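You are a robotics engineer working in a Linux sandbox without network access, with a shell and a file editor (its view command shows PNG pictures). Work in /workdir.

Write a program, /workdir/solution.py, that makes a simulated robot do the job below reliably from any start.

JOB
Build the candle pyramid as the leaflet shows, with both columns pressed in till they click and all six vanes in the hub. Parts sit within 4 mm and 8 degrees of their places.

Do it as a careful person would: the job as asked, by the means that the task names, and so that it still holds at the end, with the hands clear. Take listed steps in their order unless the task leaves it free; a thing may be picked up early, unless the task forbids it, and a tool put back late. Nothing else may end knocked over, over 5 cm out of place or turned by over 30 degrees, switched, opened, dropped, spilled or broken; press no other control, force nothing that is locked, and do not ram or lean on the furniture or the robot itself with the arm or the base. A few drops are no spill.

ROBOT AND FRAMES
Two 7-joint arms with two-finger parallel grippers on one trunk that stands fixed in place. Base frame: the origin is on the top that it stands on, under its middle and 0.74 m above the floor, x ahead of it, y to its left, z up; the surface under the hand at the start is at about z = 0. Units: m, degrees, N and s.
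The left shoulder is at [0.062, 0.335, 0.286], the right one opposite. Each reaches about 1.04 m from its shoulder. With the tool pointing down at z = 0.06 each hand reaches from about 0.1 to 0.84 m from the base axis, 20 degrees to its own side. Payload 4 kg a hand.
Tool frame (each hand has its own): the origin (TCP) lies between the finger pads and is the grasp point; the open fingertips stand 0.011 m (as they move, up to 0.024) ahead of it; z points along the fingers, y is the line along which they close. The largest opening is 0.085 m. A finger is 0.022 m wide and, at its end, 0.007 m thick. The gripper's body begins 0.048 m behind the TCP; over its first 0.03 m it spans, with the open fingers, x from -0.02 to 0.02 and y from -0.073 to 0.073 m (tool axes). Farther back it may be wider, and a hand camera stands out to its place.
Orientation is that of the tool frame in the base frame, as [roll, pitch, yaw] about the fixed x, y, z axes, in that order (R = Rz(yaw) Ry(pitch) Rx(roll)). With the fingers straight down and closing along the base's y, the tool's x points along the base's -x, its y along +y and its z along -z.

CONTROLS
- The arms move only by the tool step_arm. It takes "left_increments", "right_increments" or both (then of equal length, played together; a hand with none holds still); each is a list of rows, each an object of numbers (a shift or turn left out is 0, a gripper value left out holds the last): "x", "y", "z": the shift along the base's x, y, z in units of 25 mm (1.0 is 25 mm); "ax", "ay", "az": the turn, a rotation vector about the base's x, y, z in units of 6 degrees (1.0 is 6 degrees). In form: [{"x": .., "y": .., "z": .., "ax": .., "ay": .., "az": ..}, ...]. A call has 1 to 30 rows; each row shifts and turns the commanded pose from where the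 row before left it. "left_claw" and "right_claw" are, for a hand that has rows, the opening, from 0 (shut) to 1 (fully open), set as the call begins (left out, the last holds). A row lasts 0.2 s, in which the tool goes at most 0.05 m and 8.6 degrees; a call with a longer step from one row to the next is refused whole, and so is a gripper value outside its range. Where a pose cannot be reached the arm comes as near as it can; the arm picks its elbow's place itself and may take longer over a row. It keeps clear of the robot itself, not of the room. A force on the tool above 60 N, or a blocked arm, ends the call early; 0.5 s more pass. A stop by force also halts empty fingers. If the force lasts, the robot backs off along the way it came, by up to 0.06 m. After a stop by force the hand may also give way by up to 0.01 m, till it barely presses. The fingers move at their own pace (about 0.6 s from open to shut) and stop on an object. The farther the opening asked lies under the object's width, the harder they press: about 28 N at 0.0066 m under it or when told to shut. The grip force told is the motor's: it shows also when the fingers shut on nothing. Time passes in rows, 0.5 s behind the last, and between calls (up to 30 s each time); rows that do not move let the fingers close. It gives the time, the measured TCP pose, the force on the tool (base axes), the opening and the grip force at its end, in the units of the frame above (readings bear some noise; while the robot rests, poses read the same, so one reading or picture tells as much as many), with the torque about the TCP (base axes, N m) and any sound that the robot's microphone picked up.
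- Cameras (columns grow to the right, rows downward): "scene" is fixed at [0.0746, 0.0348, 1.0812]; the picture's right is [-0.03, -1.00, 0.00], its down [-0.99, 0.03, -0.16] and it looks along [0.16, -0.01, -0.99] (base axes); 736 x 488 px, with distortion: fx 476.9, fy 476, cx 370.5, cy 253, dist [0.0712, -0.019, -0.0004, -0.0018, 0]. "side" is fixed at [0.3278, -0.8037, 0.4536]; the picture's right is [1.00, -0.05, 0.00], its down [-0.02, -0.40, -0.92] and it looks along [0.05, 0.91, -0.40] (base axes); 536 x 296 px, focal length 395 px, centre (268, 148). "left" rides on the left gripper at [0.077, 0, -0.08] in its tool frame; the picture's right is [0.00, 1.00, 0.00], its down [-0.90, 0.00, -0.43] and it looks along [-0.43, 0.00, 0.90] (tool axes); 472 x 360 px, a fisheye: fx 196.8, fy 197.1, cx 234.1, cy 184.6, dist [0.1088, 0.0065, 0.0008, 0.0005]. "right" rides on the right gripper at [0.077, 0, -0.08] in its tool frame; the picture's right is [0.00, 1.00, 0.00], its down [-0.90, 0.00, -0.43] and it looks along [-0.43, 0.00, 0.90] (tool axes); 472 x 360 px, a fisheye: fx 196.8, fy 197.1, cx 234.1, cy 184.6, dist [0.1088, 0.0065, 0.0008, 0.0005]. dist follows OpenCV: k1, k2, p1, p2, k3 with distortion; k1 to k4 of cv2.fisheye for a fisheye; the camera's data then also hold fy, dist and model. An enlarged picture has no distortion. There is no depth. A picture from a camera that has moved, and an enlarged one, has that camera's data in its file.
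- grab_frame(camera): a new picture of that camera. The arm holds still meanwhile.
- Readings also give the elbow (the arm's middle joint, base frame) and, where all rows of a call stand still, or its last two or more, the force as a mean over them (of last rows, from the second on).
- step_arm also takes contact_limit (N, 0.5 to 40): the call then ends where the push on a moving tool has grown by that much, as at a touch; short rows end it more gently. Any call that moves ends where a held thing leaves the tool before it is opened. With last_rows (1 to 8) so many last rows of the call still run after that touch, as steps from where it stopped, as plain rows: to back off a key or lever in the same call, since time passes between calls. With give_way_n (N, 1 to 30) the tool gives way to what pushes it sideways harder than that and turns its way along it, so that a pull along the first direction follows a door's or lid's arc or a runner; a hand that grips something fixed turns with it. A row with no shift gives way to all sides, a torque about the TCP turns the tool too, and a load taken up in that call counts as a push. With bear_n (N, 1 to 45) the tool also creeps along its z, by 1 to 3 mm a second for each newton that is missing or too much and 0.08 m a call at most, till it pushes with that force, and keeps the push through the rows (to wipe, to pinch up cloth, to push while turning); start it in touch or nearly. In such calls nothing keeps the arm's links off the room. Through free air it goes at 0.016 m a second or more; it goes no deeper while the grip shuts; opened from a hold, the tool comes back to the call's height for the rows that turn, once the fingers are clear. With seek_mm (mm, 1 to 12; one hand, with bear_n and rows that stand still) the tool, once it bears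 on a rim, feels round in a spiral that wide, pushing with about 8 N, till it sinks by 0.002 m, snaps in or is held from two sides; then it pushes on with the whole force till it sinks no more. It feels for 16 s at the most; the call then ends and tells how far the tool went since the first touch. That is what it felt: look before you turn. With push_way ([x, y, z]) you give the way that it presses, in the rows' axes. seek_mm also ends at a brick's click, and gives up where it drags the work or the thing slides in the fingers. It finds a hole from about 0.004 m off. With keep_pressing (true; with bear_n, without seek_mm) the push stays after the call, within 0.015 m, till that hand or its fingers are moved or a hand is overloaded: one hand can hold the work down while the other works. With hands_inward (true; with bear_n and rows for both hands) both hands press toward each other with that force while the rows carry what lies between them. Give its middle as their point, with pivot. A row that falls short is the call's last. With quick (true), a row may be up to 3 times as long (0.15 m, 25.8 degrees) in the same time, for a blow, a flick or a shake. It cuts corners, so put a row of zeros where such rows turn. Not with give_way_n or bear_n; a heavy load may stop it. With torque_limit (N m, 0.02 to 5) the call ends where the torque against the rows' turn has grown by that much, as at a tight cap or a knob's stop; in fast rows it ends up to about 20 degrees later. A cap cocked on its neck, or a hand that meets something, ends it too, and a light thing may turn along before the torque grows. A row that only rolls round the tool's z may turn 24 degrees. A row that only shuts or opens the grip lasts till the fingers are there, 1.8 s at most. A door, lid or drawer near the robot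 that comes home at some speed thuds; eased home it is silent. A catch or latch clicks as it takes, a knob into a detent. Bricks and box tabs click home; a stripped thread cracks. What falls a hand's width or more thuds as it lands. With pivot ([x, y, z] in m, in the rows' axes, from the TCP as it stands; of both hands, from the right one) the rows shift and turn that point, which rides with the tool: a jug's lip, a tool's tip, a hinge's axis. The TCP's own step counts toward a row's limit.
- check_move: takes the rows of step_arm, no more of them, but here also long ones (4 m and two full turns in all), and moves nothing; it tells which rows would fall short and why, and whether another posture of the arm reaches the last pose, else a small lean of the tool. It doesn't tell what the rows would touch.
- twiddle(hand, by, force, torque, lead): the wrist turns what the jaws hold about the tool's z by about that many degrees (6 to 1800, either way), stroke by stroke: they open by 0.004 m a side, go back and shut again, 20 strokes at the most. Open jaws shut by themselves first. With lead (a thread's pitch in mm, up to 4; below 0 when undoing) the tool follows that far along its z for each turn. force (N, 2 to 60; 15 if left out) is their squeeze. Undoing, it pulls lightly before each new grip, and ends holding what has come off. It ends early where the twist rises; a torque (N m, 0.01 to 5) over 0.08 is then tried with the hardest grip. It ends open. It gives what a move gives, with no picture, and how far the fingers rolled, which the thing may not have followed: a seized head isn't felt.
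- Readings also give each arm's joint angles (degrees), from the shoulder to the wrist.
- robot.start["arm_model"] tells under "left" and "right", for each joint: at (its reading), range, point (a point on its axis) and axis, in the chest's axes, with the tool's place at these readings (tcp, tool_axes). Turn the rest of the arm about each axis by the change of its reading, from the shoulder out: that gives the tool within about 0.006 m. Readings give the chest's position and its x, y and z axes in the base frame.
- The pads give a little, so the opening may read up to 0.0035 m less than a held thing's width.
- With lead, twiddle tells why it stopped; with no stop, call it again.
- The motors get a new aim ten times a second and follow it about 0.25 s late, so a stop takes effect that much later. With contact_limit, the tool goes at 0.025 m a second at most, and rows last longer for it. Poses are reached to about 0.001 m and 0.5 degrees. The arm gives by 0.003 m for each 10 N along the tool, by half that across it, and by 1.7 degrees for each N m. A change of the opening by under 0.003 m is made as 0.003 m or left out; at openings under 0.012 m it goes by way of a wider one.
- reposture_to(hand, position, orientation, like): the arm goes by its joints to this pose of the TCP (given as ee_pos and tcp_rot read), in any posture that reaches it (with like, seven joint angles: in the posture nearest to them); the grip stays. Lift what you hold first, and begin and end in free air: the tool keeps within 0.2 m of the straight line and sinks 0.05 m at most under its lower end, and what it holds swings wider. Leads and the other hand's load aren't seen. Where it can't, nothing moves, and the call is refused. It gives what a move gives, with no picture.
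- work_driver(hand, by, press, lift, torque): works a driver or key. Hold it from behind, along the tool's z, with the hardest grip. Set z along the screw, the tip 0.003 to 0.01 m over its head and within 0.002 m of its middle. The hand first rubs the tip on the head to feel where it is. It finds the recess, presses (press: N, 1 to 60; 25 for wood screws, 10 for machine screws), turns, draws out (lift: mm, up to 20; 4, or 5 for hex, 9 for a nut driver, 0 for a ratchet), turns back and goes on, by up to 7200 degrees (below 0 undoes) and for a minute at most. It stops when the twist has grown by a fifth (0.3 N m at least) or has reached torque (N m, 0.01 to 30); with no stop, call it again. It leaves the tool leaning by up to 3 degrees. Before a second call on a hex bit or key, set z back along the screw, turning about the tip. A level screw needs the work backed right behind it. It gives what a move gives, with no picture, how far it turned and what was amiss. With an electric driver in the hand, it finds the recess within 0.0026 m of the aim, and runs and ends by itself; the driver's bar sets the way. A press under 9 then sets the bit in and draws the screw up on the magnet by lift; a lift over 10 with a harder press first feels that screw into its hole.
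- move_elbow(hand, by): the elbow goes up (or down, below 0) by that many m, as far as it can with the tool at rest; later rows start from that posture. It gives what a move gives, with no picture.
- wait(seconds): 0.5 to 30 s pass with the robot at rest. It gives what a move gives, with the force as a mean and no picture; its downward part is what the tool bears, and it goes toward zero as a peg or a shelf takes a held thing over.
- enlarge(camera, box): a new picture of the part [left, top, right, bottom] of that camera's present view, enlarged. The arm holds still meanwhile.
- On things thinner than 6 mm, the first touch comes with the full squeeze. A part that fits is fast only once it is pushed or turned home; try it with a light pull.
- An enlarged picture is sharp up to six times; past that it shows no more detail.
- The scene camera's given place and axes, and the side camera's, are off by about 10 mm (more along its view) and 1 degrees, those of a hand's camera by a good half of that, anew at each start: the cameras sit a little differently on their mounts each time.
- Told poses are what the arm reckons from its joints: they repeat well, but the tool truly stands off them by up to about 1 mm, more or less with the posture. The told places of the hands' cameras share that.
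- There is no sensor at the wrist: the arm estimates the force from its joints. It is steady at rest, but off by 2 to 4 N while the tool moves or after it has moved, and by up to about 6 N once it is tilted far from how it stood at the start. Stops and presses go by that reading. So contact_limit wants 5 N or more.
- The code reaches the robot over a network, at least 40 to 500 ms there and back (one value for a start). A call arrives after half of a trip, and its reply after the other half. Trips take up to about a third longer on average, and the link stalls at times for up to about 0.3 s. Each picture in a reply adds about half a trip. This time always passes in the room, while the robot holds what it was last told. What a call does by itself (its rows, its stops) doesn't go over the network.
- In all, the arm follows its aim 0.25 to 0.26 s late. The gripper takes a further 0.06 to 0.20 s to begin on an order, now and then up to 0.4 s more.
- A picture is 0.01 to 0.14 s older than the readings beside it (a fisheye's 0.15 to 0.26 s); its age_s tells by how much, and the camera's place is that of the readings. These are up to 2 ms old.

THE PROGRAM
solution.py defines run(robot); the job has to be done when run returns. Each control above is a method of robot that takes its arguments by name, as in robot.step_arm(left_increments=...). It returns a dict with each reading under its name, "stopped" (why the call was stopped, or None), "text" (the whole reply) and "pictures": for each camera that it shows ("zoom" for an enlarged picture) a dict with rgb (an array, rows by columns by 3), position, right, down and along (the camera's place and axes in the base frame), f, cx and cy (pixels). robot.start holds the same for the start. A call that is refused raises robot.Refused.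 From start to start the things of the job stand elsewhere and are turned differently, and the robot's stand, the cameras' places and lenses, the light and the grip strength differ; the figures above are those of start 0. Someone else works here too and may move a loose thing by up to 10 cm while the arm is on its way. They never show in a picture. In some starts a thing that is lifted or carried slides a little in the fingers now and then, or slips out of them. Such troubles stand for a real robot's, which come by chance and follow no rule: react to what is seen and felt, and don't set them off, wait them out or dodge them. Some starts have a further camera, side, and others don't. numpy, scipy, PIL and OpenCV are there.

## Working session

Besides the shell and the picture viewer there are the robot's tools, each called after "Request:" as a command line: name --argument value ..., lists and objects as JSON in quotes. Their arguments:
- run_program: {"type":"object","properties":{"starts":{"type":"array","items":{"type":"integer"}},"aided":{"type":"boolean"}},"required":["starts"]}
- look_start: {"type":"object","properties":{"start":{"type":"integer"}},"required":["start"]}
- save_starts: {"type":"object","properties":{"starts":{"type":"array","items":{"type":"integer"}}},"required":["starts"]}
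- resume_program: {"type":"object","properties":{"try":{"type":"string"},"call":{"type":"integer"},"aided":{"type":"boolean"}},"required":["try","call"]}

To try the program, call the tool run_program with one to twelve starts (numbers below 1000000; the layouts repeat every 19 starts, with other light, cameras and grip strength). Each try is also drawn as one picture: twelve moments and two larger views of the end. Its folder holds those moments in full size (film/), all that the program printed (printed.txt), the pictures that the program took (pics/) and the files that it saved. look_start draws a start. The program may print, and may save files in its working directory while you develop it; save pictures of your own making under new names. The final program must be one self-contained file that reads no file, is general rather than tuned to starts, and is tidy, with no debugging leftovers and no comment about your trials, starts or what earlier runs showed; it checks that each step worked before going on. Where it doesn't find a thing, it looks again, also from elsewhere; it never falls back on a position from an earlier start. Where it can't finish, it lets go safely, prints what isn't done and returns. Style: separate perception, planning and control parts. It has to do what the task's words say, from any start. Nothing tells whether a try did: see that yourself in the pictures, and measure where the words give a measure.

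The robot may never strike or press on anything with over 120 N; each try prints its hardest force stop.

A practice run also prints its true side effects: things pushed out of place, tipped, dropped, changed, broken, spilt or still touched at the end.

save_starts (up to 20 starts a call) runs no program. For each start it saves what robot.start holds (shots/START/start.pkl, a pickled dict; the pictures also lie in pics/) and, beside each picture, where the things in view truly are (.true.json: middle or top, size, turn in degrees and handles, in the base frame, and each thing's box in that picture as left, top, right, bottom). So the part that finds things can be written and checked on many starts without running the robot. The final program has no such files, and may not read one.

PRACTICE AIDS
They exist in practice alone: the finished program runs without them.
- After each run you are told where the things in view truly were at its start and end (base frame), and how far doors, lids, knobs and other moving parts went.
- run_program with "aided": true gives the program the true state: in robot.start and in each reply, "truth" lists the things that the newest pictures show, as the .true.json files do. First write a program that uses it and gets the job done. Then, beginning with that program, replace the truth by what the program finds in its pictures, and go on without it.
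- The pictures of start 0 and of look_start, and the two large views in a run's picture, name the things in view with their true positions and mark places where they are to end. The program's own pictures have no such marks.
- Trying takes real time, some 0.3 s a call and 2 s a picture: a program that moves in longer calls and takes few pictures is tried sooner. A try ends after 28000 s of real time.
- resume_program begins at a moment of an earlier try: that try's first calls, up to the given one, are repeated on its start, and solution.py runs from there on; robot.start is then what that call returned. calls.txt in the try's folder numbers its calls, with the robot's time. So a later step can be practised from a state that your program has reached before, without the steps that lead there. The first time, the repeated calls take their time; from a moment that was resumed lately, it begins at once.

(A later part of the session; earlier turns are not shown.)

View /workdir/view/a.png

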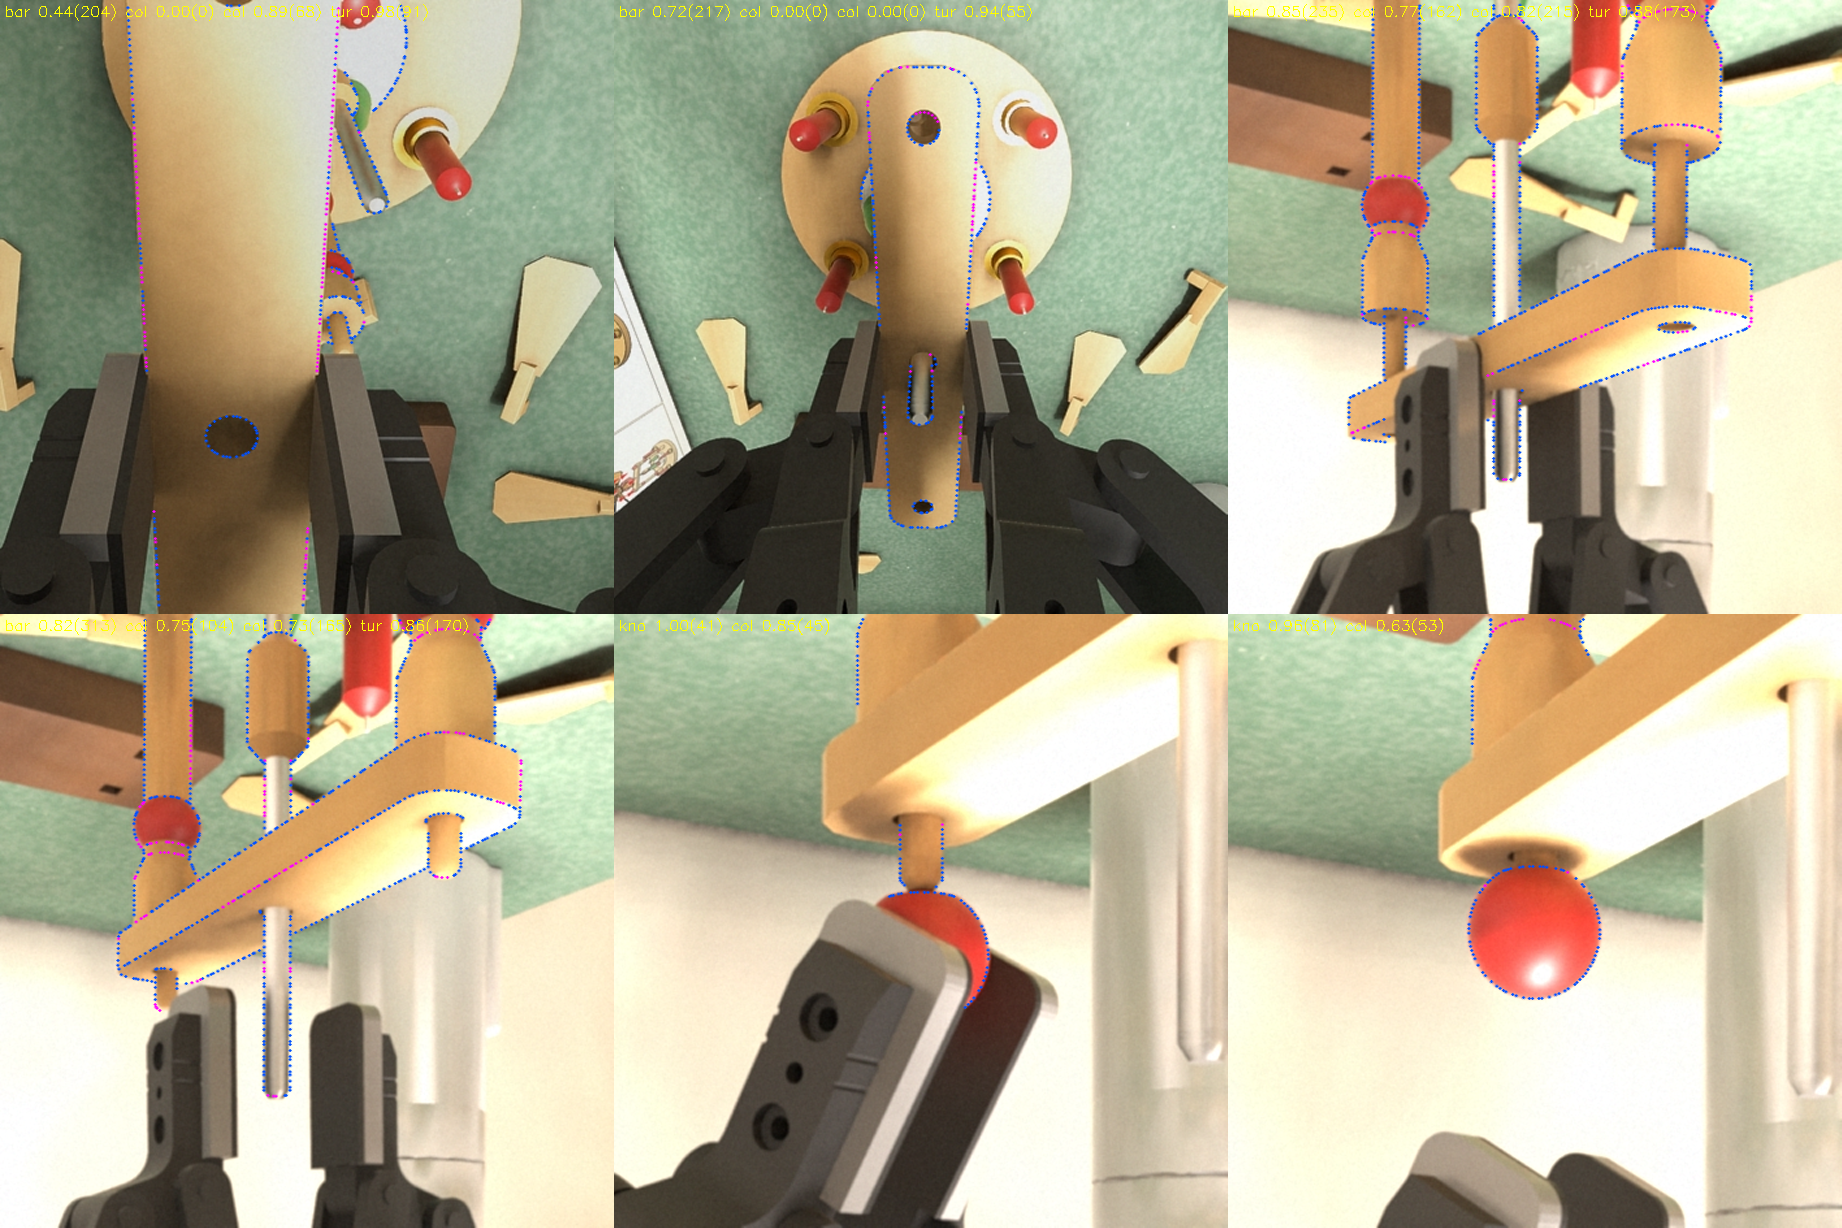

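```bash
cd /workdir && wc -l src/*.py dev/*.py && cat src/a_geometry.py src/c_kit.py
```

```text
   140 src/a_geometry.py
   154 src/b_shapes_core.py
   145 src/c_kit.py
   233 src/d_fit.py
   108 src/e_room.py
   294 src/f_find.py
   276 src/g_motion.py
   372 src/h_grasp.py
   148 src/i_control.py
    83 src/j_mover.py
   140 src/k_scout.py
   189 src/l_fitter.py
    66 src/m_job.py
    58 dev/base.py
     4 dev/build.py
    28 dev/c1.py
    14 dev/c2.py
    34 dev/col.py
     9 dev/d1.py
    17 dev/d2.py
     8 dev/d3.py
    22 dev/dbg.py
    21 dev/devbase.py
    24 dev/e1.py
    32 dev/e2.py
    52 dev/e3.py
    35 dev/e4.py
    23 dev/e5.py
     5 dev/ed.py
    73 dev/exp.py
    38 dev/f1.py
    21 dev/f2.py
    25 dev/fake.py
    23 dev/k0.py
    28 dev/k1.py
    58 dev/kin.py
    24 dev/lg.py
     5 dev/load.py
    12 dev/mont.py
    24 dev/p1.py
    17 dev/p2.py
    14 dev/p3.py
    10 dev/p4.py
     8 dev/p5.py
    22 dev/p6.py
     8 dev/s1.py
     9 dev/sh1.py
     9 dev/sh2.py
    23 dev/sh3.py
    11 dev/show.py
    51 dev/sim.py
    10 dev/t1.py
    78 dev/tools.py
    73 dev/trace.py
    11 dev/v1.py
    21 dev/v2.py
     5 dev/v3.py
    16 dev/v4.py
    33 dev/v5.py
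     9 dev/v6.py
    19 dev/v7.py
    20 dev/w1.py
  3542 total
"""Builds the candle pyramid of the leaflet with a two-armed robot.

The file has these parts, in this order: geometry, the shapes of the kit, perception, planning, control, the job.
Lengths are in metres and angles in degrees, unless a name or a docstring says otherwise.
"""
import collections
import functools
import heapq
import itertools
import math
import re
from dataclasses import dataclass, replace

import cv2
import numpy as np
from scipy import ndimage
from scipy.spatial import ConvexHull, cKDTree
from scipy.spatial.transform import Rotation

# ======================================================================================================================
# Geometry
# ======================================================================================================================

MM = 0.001
X, Y, Z = np.eye(3)
HANDS = ("left", "right")


def unit(v):
    v = np.asarray(v, float)
    return v / np.maximum(np.linalg.norm(v, axis=-1, keepdims=True), 1e-12)


def norm(v):
    return np.linalg.norm(v, axis=-1)


def wrap(angle, period=360.0):
    return (angle + period / 2) % period - period / 2


def heading(v):
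    return math.degrees(math.atan2(v[1], v[0]))


def angle_between(a, b):
    return math.degrees(math.acos(np.clip(unit(a) @ unit(b), -1, 1)))


def turn(axis, angle):
    """The rotation matrix about an axis."""
    x, y, z = unit(axis)
    c, s = math.cos(math.radians(angle)), math.sin(math.radians(angle))
    k = np.array([[0, -z, y], [z, 0, -x], [-y, x, 0]])
    return np.eye(3) + s * k + (1 - c) * k @ k


def turn_onto(a, b):
    """The least rotation that takes direction a to direction b."""
    axis = np.cross(a, b)
    if norm(axis) < 1e-9:
        axis = np.cross(a, X if abs(unit(a)[0]) < 0.9 else Y)
    return turn(axis, angle_between(a, b))


def rotation_vector(rot):
    return Rotation.from_matrix(rot).as_rotvec(degrees=True)


def pose(place=(0, 0, 0), rot=None):
    out = np.eye(4)
    out[:3, 3] = place
    if rot is not None:
        out[:3, :3] = rot
    return out


def spin(angle):
    """The pose that turns about z."""
    return pose(rot=turn(Z, angle))


def inverse(t):
    return pose(-t[:3, :3].T @ t[:3, 3], t[:3, :3].T)


def carry(t, points):
    """Points given in frame t, in the frame that t is given in."""
    return np.asarray(points) @ t[:3, :3].T + t[:3, 3]


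def shifted(t, by):
    return pose(t[:3, 3] + by, t[:3, :3])


def nudged(t, step):
    """A pose moved by (shift in metres, rotation vector in radians) in its own axes."""
    return t @ pose(step[:3], Rotation.from_rotvec(step[3:]).as_matrix())


def difference(a, b):
    """The step with which nudged takes pose a to pose b."""
    d = inverse(a) @ b
    return np.concatenate([d[:3, 3], Rotation.from_matrix(d[:3, :3]).as_rotvec()])


def between(a, b, share):
    rot = Rotation.from_rotvec(share * Rotation.from_matrix(b[:3, :3] @ a[:3, :3].T).as_rotvec()).as_matrix()
    return pose(a[:3, 3] + share * (b[:3, 3] - a[:3, 3]), rot @ a[:3, :3])


def lean(t):
    """How far a pose's z is off the vertical."""
    return angle_between(t[:3, 2], Z)


def ring(radius, count, phase=0.0, z=0.0):
    a = np.radians(phase + 360.0 * np.arange(count) / count)
    return np.stack([radius * np.cos(a), radius * np.sin(a), np.full(count, z)], 1)


def thinned(points, spacing):
    """The first of the points in each cube of a grid."""
    return points[np.sort(np.unique(np.floor(points / spacing).astype(int), axis=0, return_index=True)[1])]


def raised(t, height):
    """A pose lifted to a height, if it is lower."""
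    return shifted(t, max(0.0, height - t[2, 3]) * Z)


def line(a, b, step=0.015, twist=5.0):
    """Poses along the straight way from a to b, without a."""
    d = difference(a, b)
    count = max(1, math.ceil(norm(d[:3]) / step), math.ceil(math.degrees(norm(d[3:])) / twist))
    return [between(a, b, (k + 1) / count) for k in range(count)]


def other_hand(hand):
    return HANDS[1 - HANDS.index(hand)]


# ======================================================================================================================
# Shapes of the kit and of the gripper, in millimetres. A part's z is its axis in the pyramid.
# ======================================================================================================================

BASE_TOP, COLUMN_REACH, CUPS = 16.0, 64.0, list(itertools.product((45.0, -45.0), (53.6, -53.6)))
COLUMN_HEAD, COLUMN_TOP, COLUMN_PEG = 126.5, 146.5, 10.0
DISC_TOP, DISC_REACH, SHAFT_TOP, FIGURE_PEG = 29.0, 25.0, 190.0, 7.0
BAR_TOP, HUB_TOP, HUB_REACH, VANE_PEG = 10.0, 22.0, 18.0, 12.5
BEARING_TOP, BEARING_DEPTH, CUP_TOP, CUP_DEPTH, KNOB_DEPTH, HUB_DEPTH = 22.0, 18.0, 29.0, 13.0, 10.0, 16.0


def pin(width, low, high, colour, chamfer=0.7):
    r = width / 2
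    return turned([(r - chamfer, low), (r, low + chamfer), (r, high - chamfer), (r - chamfer, high)], colour, sides=24)


def base_shape():
    solids = [turned([(89.8, 0), (89.8, BASE_TOP)], "wood", sides=72), turned([(10, BASE_TOP), (10, BEARING_TOP)], "brass")]
    holes = [round_hole(0, 0, BEARING_TOP, 9.2)] + [round_hole(side * COLUMN_REACH, 0, BASE_TOP, 8.6) for side in (1, -1)]
    for at in CUPS:
        solids += [turned([(15, BASE_TOP), (15, 18)], "brass", at), turned([(10, 18), (10, CUP_TOP)], "brass", at)]
        holes.append(round_hole(*at, CUP_TOP, 15.6))
    return Shape("base", solids, holes)


def column_shape():
    beads = [turned(rounded(9.2, z, -45, 45, 7, 0.95), "red") for z in (31.0, 96.0)]
    return Shape("column", [pin(8, -COLUMN_PEG, 1, "wood"), turned([(9, 0), (9, 15), (6.4, 21)], "wood"),
                            turned([(6.4, 20), (6.4, 107)], "wood"), *beads,
                            turned([(6.4, 105), (9, 111), (9, COLUMN_HEAD)], "wood"),
                            pin(6, COLUMN_HEAD - 1, COLUMN_TOP, "wood", 1.0)])


def turntable_shape():
    solids = [pin(6, 0, SHAFT_TOP, "steel"), turned([(38, 21), (38, DISC_TOP)], "white", sides=48),
              turned([(3.5, 86), (7, 90), (7, 109.5), (3.5, 113.5)], "wood")]
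    return Shape("turntable", solids, [round_hole(x, y, DISC_TOP, 6.6) for x, y, _ in ring(DISC_REACH, 3)])


def tree_shape():
    tiers = [[(10.6, 16.2), (10.6, 18.1), (5.3, 26.4)], [(8.5, 26.4), (8.5, 28.3), (4.3, 36.5)],
             [(6.4, 36.5), (6.4, 38.5), (1.1, 53.3)]]
    return Shape("tree", [pin(6, 0, 8, "wood"), turned([(7.4, FIGURE_PEG), (7.4, 16.2)], "bark"),
                          *(turned(tier, "green") for tier in tiers)])


def toadstool_shape():
    return Shape("toadstool", [pin(6, 0, 8, "wood"), turned([(7.4, FIGURE_PEG), (5.8, 27)], "white"),
                               turned([(10.6, 27)] + rounded(10.6, 27.4, 0, 80, 7, 0.73), "red")])


def vane_shape():
    blade = [(x, side * width) for x, width in ((24.4, 7.1), (80.6, 20.1), (88.7, 12.1)) for side in (1, -1)]
    return Shape("vane", [block((-3.9, 30), (-3.95, 3.95), (0, 9.2), "wood"),
                          block((-3.8, 3.8), (-3.8, 3.8), (-VANE_PEG, 0), "wood"),
                          prism(blade, -1.6, 0, "wood", pose([0, 0, 4.9 * MM], turn(X, 30)))])


SHAPES = {shape.name: shape for shape in (
    base_shape(), column_shape(), turntable_shape(), tree_shape(), toadstool_shape(), vane_shape(),
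    Shape("candle", [turned([(5.8, 0), (7, 1.3), (7, 55.5), (1.5, 60.3)], "red")]),
    Shape("bar", [prism(oblong(152, 23.6, 8), 0, BAR_TOP, "wood")],
          [round_hole(x, 0, z, width, way) for x, width in ((-COLUMN_REACH, 6.9), (0, 7.5), (COLUMN_REACH, 6.9))
           for z, way in ((BAR_TOP, 1), (0, -1))]),
    Shape("knob", [turned(rounded(9.4, 7.6, -54, 85, 13), "red")], [round_hole(0, 0, 0, 7.5, -1)]),
    Shape("hub", [turned([(27.9, 0), (27.9, HUB_TOP)], "red", sides=48)],
          [square_hole(x, y, HUB_TOP, 8.8, 60 * k) for k, (x, y, _) in enumerate(ring(HUB_REACH, 6))]
          + [round_hole(0, 0, 0, 7.5, -1)]),
    Shape("holder", [prism(oblong(190, 215, 4), 0, 18, "brown")]),
    Shape("rack", [prism(oblong(200, 70, 4), 0, 21, "brown")],
          [square_hole(x, y, 21, 9.5) for x in (-70, 0, 70) for y in (-20, 20)]))}

KIT = {"base": 1, "holder": 1, "rack": 1, "turntable": 1, "hub": 1, "bar": 1, "column": 2, "vane": 6, "candle": 4,
       "tree": 2, "toadstool": 1, "knob": 2}
HOLE_PERIODS = {"base": 180, "turntable": 120, "hub": 60}
OUTLINE_PERIODS = {"holder": 180, "rack": 180, "bar": 180, "vane": 360}
RESTS = {"base": [(0, 0)], "holder": [(0, 0)], "rack": [(0, 0)], "turntable": [(0, 0), (0, 31), (0, 103)],
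         "hub": [(0, 0), (0, 180), (0, 90)], "bar": [(0, 0), (90, 0)], "column": [(0, 0), (0, 90)],
         "vane": [(-34, 9), (0, 0), (89, 0), (-89, 0), (150, 0)], "candle": [(0, 0), (0, 90)],
         "tree": [(0, 0), (0, 99), (0, 72)], "toadstool": [(0, 0), (0, 81), (0, 180)], "knob": [(0, 0), (0, 180)]}


def resting(kind, roll, pitch, level=0.0):
    """The pose of a part that rests at some level, with its middle over the origin."""
    rot, shape = turn(Y, pitch) @ turn(X, roll), SHAPES[kind]
    return pose([*-(rot @ shape.middle)[:2], level - (shape.corners @ rot[2]).min()], rot)


BALL = Shape("ball", [turned(rounded(65, 0, -75, 75, 5), "white", sides=10)], spacing=0.05)
PILLAR = Shape("pillar", [turned([(53, 0), (53, 290)], "white", sides=12)], spacing=0.05)
MAST = Shape("mast", [turned([(50, 0), (50, 54), (36, 89)], "dark", sides=16), block((-110, 73), (-26, 26), (89, 107)),
                      Solid(np.vstack([ring(17, 8) + [x, 0, z] for x, z in ((-3, 107), (-125, 600))]) * MM, "dark")],
             spacing=0.004)
WIDEST = 0.085
MOUNT = pose([0.077, 0, -0.08], turn(Y, -25.5) @ turn(Z, 90))
FISHEYE = {"focal": np.array([196.8, 197.1]), "centre": np.array([234.1, 184.6]), "size": np.array([472, 360])}


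def fisheye_pixels(seen):
    """Where points of a hand camera's frame lie in its plain picture."""
    angle = np.arctan2(norm(seen[..., :2]), seen[..., 2])[..., None]
    return FISHEYE["centre"] + FISHEYE["focal"] * unit(seen[..., :2]) * (angle + 0.1088 * angle ** 3 + 0.0065 * angle ** 5)


def fingertip(opening):
    """How far the fingertips stand ahead of the TCP."""
    return math.sqrt(0.057 ** 2 - (opening / 2 - 0.0056) ** 2) - 0.0326


def gripper_blocks(opening):
    """The hand as rows of (x from, x to, y from, y to, z from, z to, rounding), mirrored in y; the camera is last."""
    half, tip = opening / 2 / MM, fingertip(opening) / MM
    return np.array([(-8, 8, half, half + 7, tip - 38, tip, 0),
                     (-11, 11, half, half + 7, tip - 38, tip - 3.2, 0),
                     (-7, 7, half, half + 13.5, tip - 38, tip - 6, 0),
                     (-20, 20, half, half + 33, tip - 55, tip - 37, 0),
                     (-20, 20, min(half, 10), 62 + 0.3 * half, -100, tip - 53, 0),
                     (-22, 22, 0, 45, -100, -48, 0),
                     (0, 0, 0, 0, -132, -90, 40),
                     (0, 0, 0, 0, -260, -132, 47),
                     (-55, -30, 0, 18, -123, -83, 0),
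                     (30, 81, 0, 46, -173, -131, 0),
                     (30, 99, 0, 22, -125, -80, 0)]) * MM


@functools.lru_cache(maxsize=None)
def _gripper_shape(millimetres, with_camera):
    solids = []
    for x0, x1, y0, y1, z0, z1, rounding in gripper_blocks(millimetres * MM)[:None if with_camera else -1] / MM:
        if rounding:
            solids.append(turned([(rounding, z0), (rounding, z1)], "dark", sides=12))
        else:
            solids += [block((x0, x1), (side * y0, side * y1), (z0, z1)) for side in (1, -1)]
    return Shape("gripper", solids, spacing=5 * MM)


def gripper_shape(opening, with_camera=True):
    return _gripper_shape(round(opening / MM), with_camera)


def hand_turn(side, tilt=0.0):
    """The tool pointing down with its camera toward a heading; a tilt leans the hand over to the camera's side."""
    return turn(Z, side) @ turn(Y, tilt) @ np.diag([1.0, -1.0, -1.0])
```

```bash
cd /workdir && cat src/b_shapes_core.py src/d_fit.py
```

```text
# ======================================================================================================================
# Shapes: things are unions of convex solids, with holes marked on their faces
# ======================================================================================================================

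OUTLINE, CREASE, RIM = 0, 1, 2


def near_rays(eye, points, centre, radius):
    """Which of the rays from an eye to some points meet a ball."""
    rays = points - eye
    share = np.clip(rays @ (centre - eye) / (rays * rays).sum(1), 0, 1)
    return np.flatnonzero(norm(eye + share[:, None] * rays - centre) < radius)


class Solid:
    """The convex hull of some points."""

    def __init__(self, points, colour):
        self.colour = colour
        self.hull = ConvexHull(points)
        self.corners = self.hull.points[self.hull.vertices]
        self.planes = self.hull.equations[np.unique(self.hull.equations.round(5), axis=0, return_index=True)[1]]
        self.middle = (self.corners.min(0) + self.corners.max(0)) / 2
        self.radius = norm(self.corners - self.middle).max()

    def edges(self):
        """Both ends of each edge, and the normals of the faces that meet there."""
        hull = self.hull
        face, corner = np.nonzero(hull.neighbors > np.arange(len(hull.neighbors))[:, None])
        one, other = hull.equations[face, :3], hull.equations[hull.neighbors[face, corner], :3]
        ends = [hull.points[hull.simplices[face, (corner + k) % 3]] for k in (1, 2)]
        real = (one * other).sum(1) < 0.9999
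        return ends[0][real], ends[1][real], one[real], other[real]

    def hides(self, eye, points, margin):
        """Which points lie behind this solid, grown by the margin."""
        near = near_rays(eye, points, self.middle, self.radius + abs(margin))
        hidden = np.zeros(len(points), bool)
        if len(near):
            start = self.planes[:, :3] @ eye + self.planes[:, 3] - margin
            rate = (points[near] - eye) @ self.planes[:, :3].T
            cross = -start / np.where(np.abs(rate) < 1e-12, 1e-12, rate)
            enter = np.where(rate < 0, cross, 0).max(1)
            hidden[near] = enter < np.where(rate >= 0, cross, 1).min(1)
        return hidden


def turned(profile, colour, at=(0, 0), sides=36):
    """A solid turned about z from a convex profile of (radius, height) in millimetres."""
    points = np.vstack([ring(r, sides, z=z) for r, z in profile])
    return Solid((points + [at[0], at[1], 0]) * MM, colour)


def rounded(radius, middle, low, high, count=9, stretch=1.0):
    """The profile of a ball between two latitudes."""
    return [(radius * math.cos(a), middle + stretch * radius * math.sin(a))
            for a in np.radians(np.linspace(low, high, count))]


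def prism(outline, low, high, colour, frame=np.eye(4)):
    """A solid from a convex outline in x and y and two heights, in millimetres."""
    points = [(x, y, z) for x, y in outline for z in (low, high)]
    return Solid(carry(frame, np.array(points) * MM), colour)


def oblong(length, width, corner=0.0):
    """The outline of a rectangle with round corners."""
    return [(math.copysign(length / 2 - corner, x) + corner * x, math.copysign(width / 2 - corner, y) + corner * y)
            for x, y, _ in ring(1, 24, 7.5)]


def block(xs, ys, zs, colour="dark"):
    return prism(list(itertools.product(xs, ys)), *zs, colour)


def round_hole(x, y, z, width, way=1):
    """A hole's rim in millimetres, and whether it opens along z or against it."""
    return (ring(width / 2, 24, z=z) + [x, y, 0]) * MM, way


def square_hole(x, y, z, width, yaw=0.0):
    return (ring(width / math.sqrt(2), 4, 45 + yaw, z) + [x, y, 0]) * MM, 1


class Shape:
    """A rigid thing, with points along all edges that a camera may see."""

    def __init__(self, name, solids, holes=(), spacing=0.7 * MM):
        self.name, self.solids, self.holes = name, solids, holes
        self.corners = np.vstack([solid.corners for solid in solids])
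        self.middle = (self.corners.min(0) + self.corners.max(0)) / 2
        self.radius = norm(self.corners - self.middle).max()
        lines = []
        for index, solid in enumerate(solids):
            a, b, one, other = solid.edges()
            lines.append((a, b, one, other, one + other, np.full(len(a), index)))
        for rim, way in holes:
            face, following = np.tile(way * Z, (len(rim), 1)), np.roll(rim, 1, 0)
            lines.append((rim, following, face, face, (rim + following) / 2 - rim.mean(0), np.full(len(rim), -1)))
        a, b, one, other, outward, owner = (np.concatenate(column) for column in zip(*lines))
        counts = np.ceil(norm(b - a) / spacing).astype(int)
        line = np.repeat(np.arange(len(a)), counts)
        share = (np.arange(len(line)) - np.repeat(np.cumsum(counts) - counts, counts) + 0.5) / counts[line]
        self.points = a[line] + share[:, None] * (b - a)[line]
        self.tangents, self.outward, self.owner = unit(b - a)[line], unit(outward)[line], owner[line]
        self.faces = one[line], other[line]
        self.sharp = ((one * other).sum(1) < math.cos(math.radians(50)))[line]

    def candidates(self, eye):
        """The edge points that face an eye, and their kinds."""
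        rays = eye - self.points
        one, other = ((face * rays).sum(1) > 0 for face in self.faces)
        kinds = np.where(self.owner < 0, RIM, np.where(one != other, OUTLINE, CREASE))
        index = np.flatnonzero((one != other) | (one & other & (self.sharp | (self.owner < 0))))
        return index, kinds[index]

    def hides(self, eye, points, margin):
        hidden = np.zeros(len(points), bool)
        if len(near_rays(eye, points, self.middle, self.radius + abs(margin))):
            for solid in self.solids:
                hidden |= solid.hides(eye, points, margin)
        return hidden

    def holds(self, points, margin):
        """Which points lie inside the shape, grown by the margin."""
        return np.any([(points @ s.planes[:, :3].T + s.planes[:, 3]).max(1) < margin for s in self.solids], 0)

    def visible(self, where, eye, blockers, centre, radius):
        """The share of the edges near a centre that face an eye and are in its plain view."""
        back = inverse(where)
        points = self.points[self.candidates(carry(back, eye))[0]]
        points = points[norm(points - carry(back, centre)) < radius]
        points = points[::max(1, len(points) // 80)]
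        points = carry(where, points[~self.hides(carry(back, eye), points, -0.04 * MM)])
        hidden = np.zeros(len(points), bool)
        for other, place in blockers:
            if len(near_rays(eye, centre[None], carry(place, other.middle), other.radius + radius)):
                back = inverse(place)
                hidden |= other.hides(carry(back, eye), carry(back, points), 0.7 * MM)
        return (~hidden).sum() / max(len(points), 1)

    def skin(self):
        """Points all over the surface, a few millimetres apart."""
        spacing, chance = max(2 * MM, self.radius / 40), np.random.default_rng(0)
        found = [self.corners, self.points]
        for solid in self.solids:
            triangles = solid.hull.points[solid.hull.simplices]
            areas = norm(np.cross(triangles[:, 1] - triangles[:, 0], triangles[:, 2] - triangles[:, 0])) / 2
            drawn = chance.choice(len(areas), int(3 * areas.sum() / spacing ** 2), p=areas / areas.sum())
            found.append(np.einsum("nk,nkd->nd", chance.dirichlet([1, 1, 1], len(drawn)), triangles[drawn]))
        return thinned(np.vstack(found), spacing)


# ======================================================================================================================
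# Perception 1: fitting shapes to the edges in pictures
# ======================================================================================================================

GLARE = 0.8


class Unknown:
    """A pose to be estimated. Its doubt is given as shifts in mm and turns in degrees, in its parent's axes."""

    def __init__(self, value, shift, twist):
        self.value, self.prior = value.copy(), value.copy()
        doubt = np.concatenate([np.broadcast_to(shift, 3) * MM, np.radians(np.broadcast_to(twist, 3))])
        self.weight = np.kron(np.eye(2), value[:3, :3]) / doubt[:, None]
        self.spread = np.linalg.inv(self.weight.T @ self.weight)

    def keep(self):
        """Makes what the last fit found the prior of the next one, with a little doubt added."""
        doubt = np.repeat([0.15 * MM, math.radians(0.03)], 3)
        self.prior, self.weight = self.value, np.linalg.cholesky(np.linalg.inv(self.spread + np.diag(doubt ** 2))).T


def through(chain):
    """The product of a chain of poses and unknowns."""
    out = np.eye(4)
    for link in chain:
        out = out @ (link.value if isinstance(link, Unknown) else link)
    return out


class Picture:
    """A picture without distortion; its chain takes points of the base frame into the camera's frame.

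    The chain's first link is the camera's wobble. The cover is the robot's own parts, as (shape, pose).
    """

    GRAIN = 100

    def __init__(self, data, chain, hand, cover=()):
        self.chain, self.hand, self.cover = chain, hand, list(cover)
        self.focal, self.centre = data["f"], np.array([data["cx"], data["cy"]])
        self.size = np.array(data["rgb"].shape[1::-1])
        self.smooth = cv2.GaussianBlur(data["rgb"].astype(np.int16) * self.GRAIN, (0, 0), 0.9)

    @property
    def wobble(self):
        return self.chain[0]

    @property
    def camera(self):
        return inverse(through(self.chain))

    def pixels(self, seen):
        """Where points of the camera's frame lie in the picture."""
        return self.focal * seen[..., :2] / np.maximum(seen[..., 2:], 1e-3) + self.centre

    def project(self, points):
        return self.pixels(carry(through(self.chain), points))

    def shows(self, pixels, border=3):
        return ((pixels > border) & (pixels < self.size - 1 - border)).all(-1)

    def sample(self, pixels, image=None):
        grid = pixels.astype(np.float32)
        return cv2.remap(self.smooth if image is None else image, grid[..., 0], grid[..., 1], cv2.INTER_LINEAR,
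                         borderMode=cv2.BORDER_REPLICATE) / np.float32(self.GRAIN)

    def flow(self):
        """Each pixel's edge as its doubled angle's cosine and sine, faded where it is weak, and its brightening."""
        image = cv2.GaussianBlur(self.smooth / np.float32(self.GRAIN), (0, 0), 0.9)
        gx, gy = (cv2.Sobel(image, cv2.CV_32F, *d) / 8 for d in ((1, 0), (0, 1)))
        xx, yy, xy = (gx * gx).sum(2), (gy * gy).sum(2), (gx * gy).sum(2)
        fade = 1 / (xx + yy + 6 * np.median(xx + yy) + 6)
        root = np.sqrt(fade / 3)
        flow = np.dstack([(xx - yy) * fade, 2 * xy * fade, gx.sum(2) * root, gy.sum(2) * root])
        return (flow * self.GRAIN).round().astype(np.int8)

    def covered(self):
        """A mask of what the robot's own parts hide."""
        mask = np.zeros(self.size[::-1], np.uint8)
        for shape, where in self.cover:
            for solid in shape.solids:
                seen = carry(through(self.chain) @ where, solid.corners)
                if (seen[:, 2] > 0.01).sum() > 2:
                    cv2.fillConvexPoly(mask, cv2.convexHull(self.pixels(seen[seen[:, 2] > 0.01]).astype(np.int32)), 1)
        return cv2.dilate(mask, np.ones((9, 9), np.uint8)) > 0


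class Sighting:
    """A shape in a picture. The chain places it in the base frame; blockers are (shape, pose) that may hide it."""

    def __init__(self, picture, shape, chain, blockers=()):
        self.picture, self.shape, self.chain = picture, shape, picture.chain + list(chain)
        eye, middle = picture.camera[:3, 3], carry(through(chain), shape.middle)[None]
        self.blockers = [(other, where) for other, where in [*picture.cover, *blockers] if len(
            near_rays(eye, middle, carry(where, other.middle), other.radius + shape.radius + 0.02))]
        self.offset = np.zeros(2)
        self.points = self.normals = self.targets = np.zeros((0, 3))
        self.support = 0.0

    def trace(self, spacing=4.0):
        """Chooses the edge points that the picture should show."""
        shape, picture, to_camera = self.shape, self.picture, through(self.chain)
        eye = inverse(to_camera)[:3, 3]
        index, kinds = shape.candidates(eye)
        seen = carry(to_camera, shape.points[index])
        pixels = picture.pixels(seen)
        keep = np.flatnonzero(picture.shows(pixels + self.offset) & (seen[:, 2] > 0.02))
        cells = (pixels[keep] // spacing).astype(int) @ [1, 4096] * 64 + shape.owner[index[keep]]
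        keep = keep[np.unique(cells, return_index=True)[1]]
        keep = keep[~shape.hides(eye, shape.points[index[keep]], -0.04 * MM)]
        camera = picture.camera
        for other, where in self.blockers:
            to_other = inverse(where) @ camera
            keep = keep[~other.hides(to_other[:3, 3], carry(to_other, seen[keep]), 0.7 * MM)]
        self.index, self.kinds, self.pixels = index[keep], kinds[keep], pixels[keep]
        self.points = shape.points[self.index]
        along, outward = (picture.pixels(carry(to_camera, self.points + 1e-4 * way[self.index])) - self.pixels
                          for way in (shape.tangents, shape.outward))
        normals = unit(along[:, ::-1] * [1, -1])
        self.normals = normals * np.where((normals * outward).sum(1) < 0, -1, 1)[:, None]
        self.depth = np.median(seen[keep, 2]) if len(keep) else 1.0
        return len(keep)

    def agreement(self, shifts):
        """For each shift in pixels, how well the picture's edges lie along the shape's, from 0 to 1."""
        step = max(1, len(self.points) // 160)
        pixels, (nx, ny), kinds = self.pixels[::step], self.normals[::step].T, self.kinds[::step]
        flow = self.picture.sample(pixels[None] + shifts[:, None], self.picture.flow.astype(np.int16))
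        along = np.maximum(flow[..., 0] * (nx * nx - ny * ny) + flow[..., 1] * 2 * nx * ny, 0) ** 2
        along *= (kinds != RIM) | (flow[..., 2] * nx + flow[..., 3] * ny > 0)
        weights = np.where(kinds == CREASE, 0.4, 1.0)
        return along @ weights / weights.sum()

    def slide(self, reach):
        """Finds the shift in the picture, of up to reach in metres, at which the edges agree best."""
        self.offset = np.zeros(2)
        if self.trace() < 12:
            return 0.0
        radius = min(reach * self.picture.focal / self.depth, 150)
        steps = np.arange(-(radius // 2.5), radius // 2.5 + 1) * 2.5
        shifts = np.stack(np.meshgrid(steps, steps), -1).reshape(-1, 2)
        shifts = shifts[norm(shifts) <= radius + 1]
        scores = self.agreement(shifts) * (1 - 0.15 * (norm(shifts) / max(radius, 1)) ** 2)
        self.offset = shifts[scores.argmax()]
        return scores.max()

    def match(self, reach):
        """Looks along each edge point's normal, reach pixels either way, for the picture's edge."""
        if self.trace() < 12:
            self.points, self.support = self.points[:0], 0.0
            return
        steps = np.arange(-reach - 1, reach + 1.01, 0.5)
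        starts, tangents = self.pixels + self.offset, self.normals[:, ::-1] * [1, -1]
        lines = starts[:, None] + steps[None, :, None] * self.normals[:, None]
        colours = sum(self.picture.sample(lines + k * tangents[:, None]) for k in (-1.5, 0, 1.5)) / 3
        change = colours[:, 2:] - colours[:, :-2]
        strength = norm(change) * ((self.kinds != RIM)[:, None] | (change.sum(2) > 0))
        peaks = (strength[:, 1:-1] >= strength[:, :-2]) & (strength[:, 1:-1] > strength[:, 2:])
        merit = peaks * np.sqrt(strength[:, 1:-1]) * np.exp(-0.5 * (steps[2:-2] / (0.7 * reach)) ** 2)
        best, rows = merit.argmax(1) + 1, np.arange(len(starts))
        before, top, after = (strength[rows, best + k] for k in (-1, 0, 1))
        found = steps[best + 1] + 0.25 * (after - before) / np.maximum(2 * top - before - after, 1e-6)
        self.weights = (merit.max(1) > 0) * top ** 4 / (top ** 4 + 7.0 ** 4) * np.where(self.kinds == CREASE, 0.5, 1)
        self.targets = starts + np.clip(found, -reach, reach)[:, None] * self.normals
        self.offset = np.zeros(2)

    def errors(self):
        """How far each edge point is off its match, in pixels, and the derivatives by each unknown of the chain."""
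        seen = carry(through(self.chain), self.points)
        errors = ((self.picture.pixels(seen) - self.targets) * self.normals).sum(1)
        flat = (self.normals * seen[:, :2]).sum(1) / seen[:, 2]
        slope = np.column_stack([self.normals, -flat]) * self.picture.focal / seen[:, 2:]
        derivatives = []
        for k, link in enumerate(self.chain):
            if isinstance(link, Unknown):
                local = slope @ through(self.chain[:k + 1])[:3, :3]
                arms = carry(through(self.chain[k + 1:]), self.points)
                derivatives.append((link, np.hstack([local, np.cross(arms, local)])))
        return errors, derivatives


def fit(sightings, unknowns, reach=0.0, rounds=(7, 5, 3.5, 2.5, 2.5)):
    """Moves the unknowns till the shapes lie on the pictures' edges, from up to reach off; gives the mean support.

    Glare may swell or shrink a whole outline by about GLARE pixels, which says nothing about how far off it is.
    """
    columns = {id(unknown): slice(6 * k, 6 * k + 6) for k, unknown in enumerate(unknowns)}
    if reach:
        for sighting in sightings:
            sighting.slide(reach)
    for pixels in rounds:
        for sighting in sightings:
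            sighting.match(pixels)
        for scale in (None, 0.4 * pixels, 0.3 * pixels, 0.3 * pixels):
            normal, pull = np.zeros((6 * len(unknowns),) * 2), np.zeros(6 * len(unknowns))
            for unknown in unknowns:
                at, information = columns[id(unknown)], unknown.weight.T @ unknown.weight
                normal[at, at] += information
                pull[at] += information @ difference(unknown.prior, unknown.value)
            for sighting in (s for s in sightings if len(s.points)):
                errors, derivatives = sighting.errors()
                if scale is None and pixels != rounds[0]:
                    scale = 0.4 * pixels
                weights = sighting.weights / (1 + (errors / (scale or 1e3)) ** 2) ** 2
                weights = weights * 50 / (len(errors) + 50) / (0.22 * pixels) ** 2
                jacobian = np.zeros((len(errors), len(pull)))
                for unknown, derivative in derivatives:
                    if id(unknown) in columns:
                        jacobian[:, columns[id(unknown)]] += derivative
                outline = weights * (sighting.kinds == OUTLINE)
                swell, firmness = jacobian.T @ outline, outline.sum() + 1 / GLARE ** 2
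                normal += jacobian.T @ (weights[:, None] * jacobian) - np.outer(swell, swell) / firmness
                pull += jacobian.T @ (weights * errors) - swell * (outline @ errors) / firmness
            spread = np.linalg.inv(normal)
            step = -spread @ pull
            for unknown in unknowns:
                at = columns[id(unknown)]
                unknown.value, unknown.spread = nudged(unknown.value, step[at]), spread[at, at]
    for sighting in (s for s in sightings if len(s.points)):
        close = np.abs(sighting.errors()[0]) < 1.2
        worth = np.where(sighting.kinds == CREASE, 0.5, 1)
        sighting.support = float(sighting.weights @ close / worth.sum())
    return support_of(sightings)


def support_of(sightings):
    """The share of the edges in view on which the pictures had an edge at the last fit."""
    counts = np.array([len(s.points) for s in sightings])
    return float(counts @ [s.support for s in sightings] / max(counts.sum(), 1))
```

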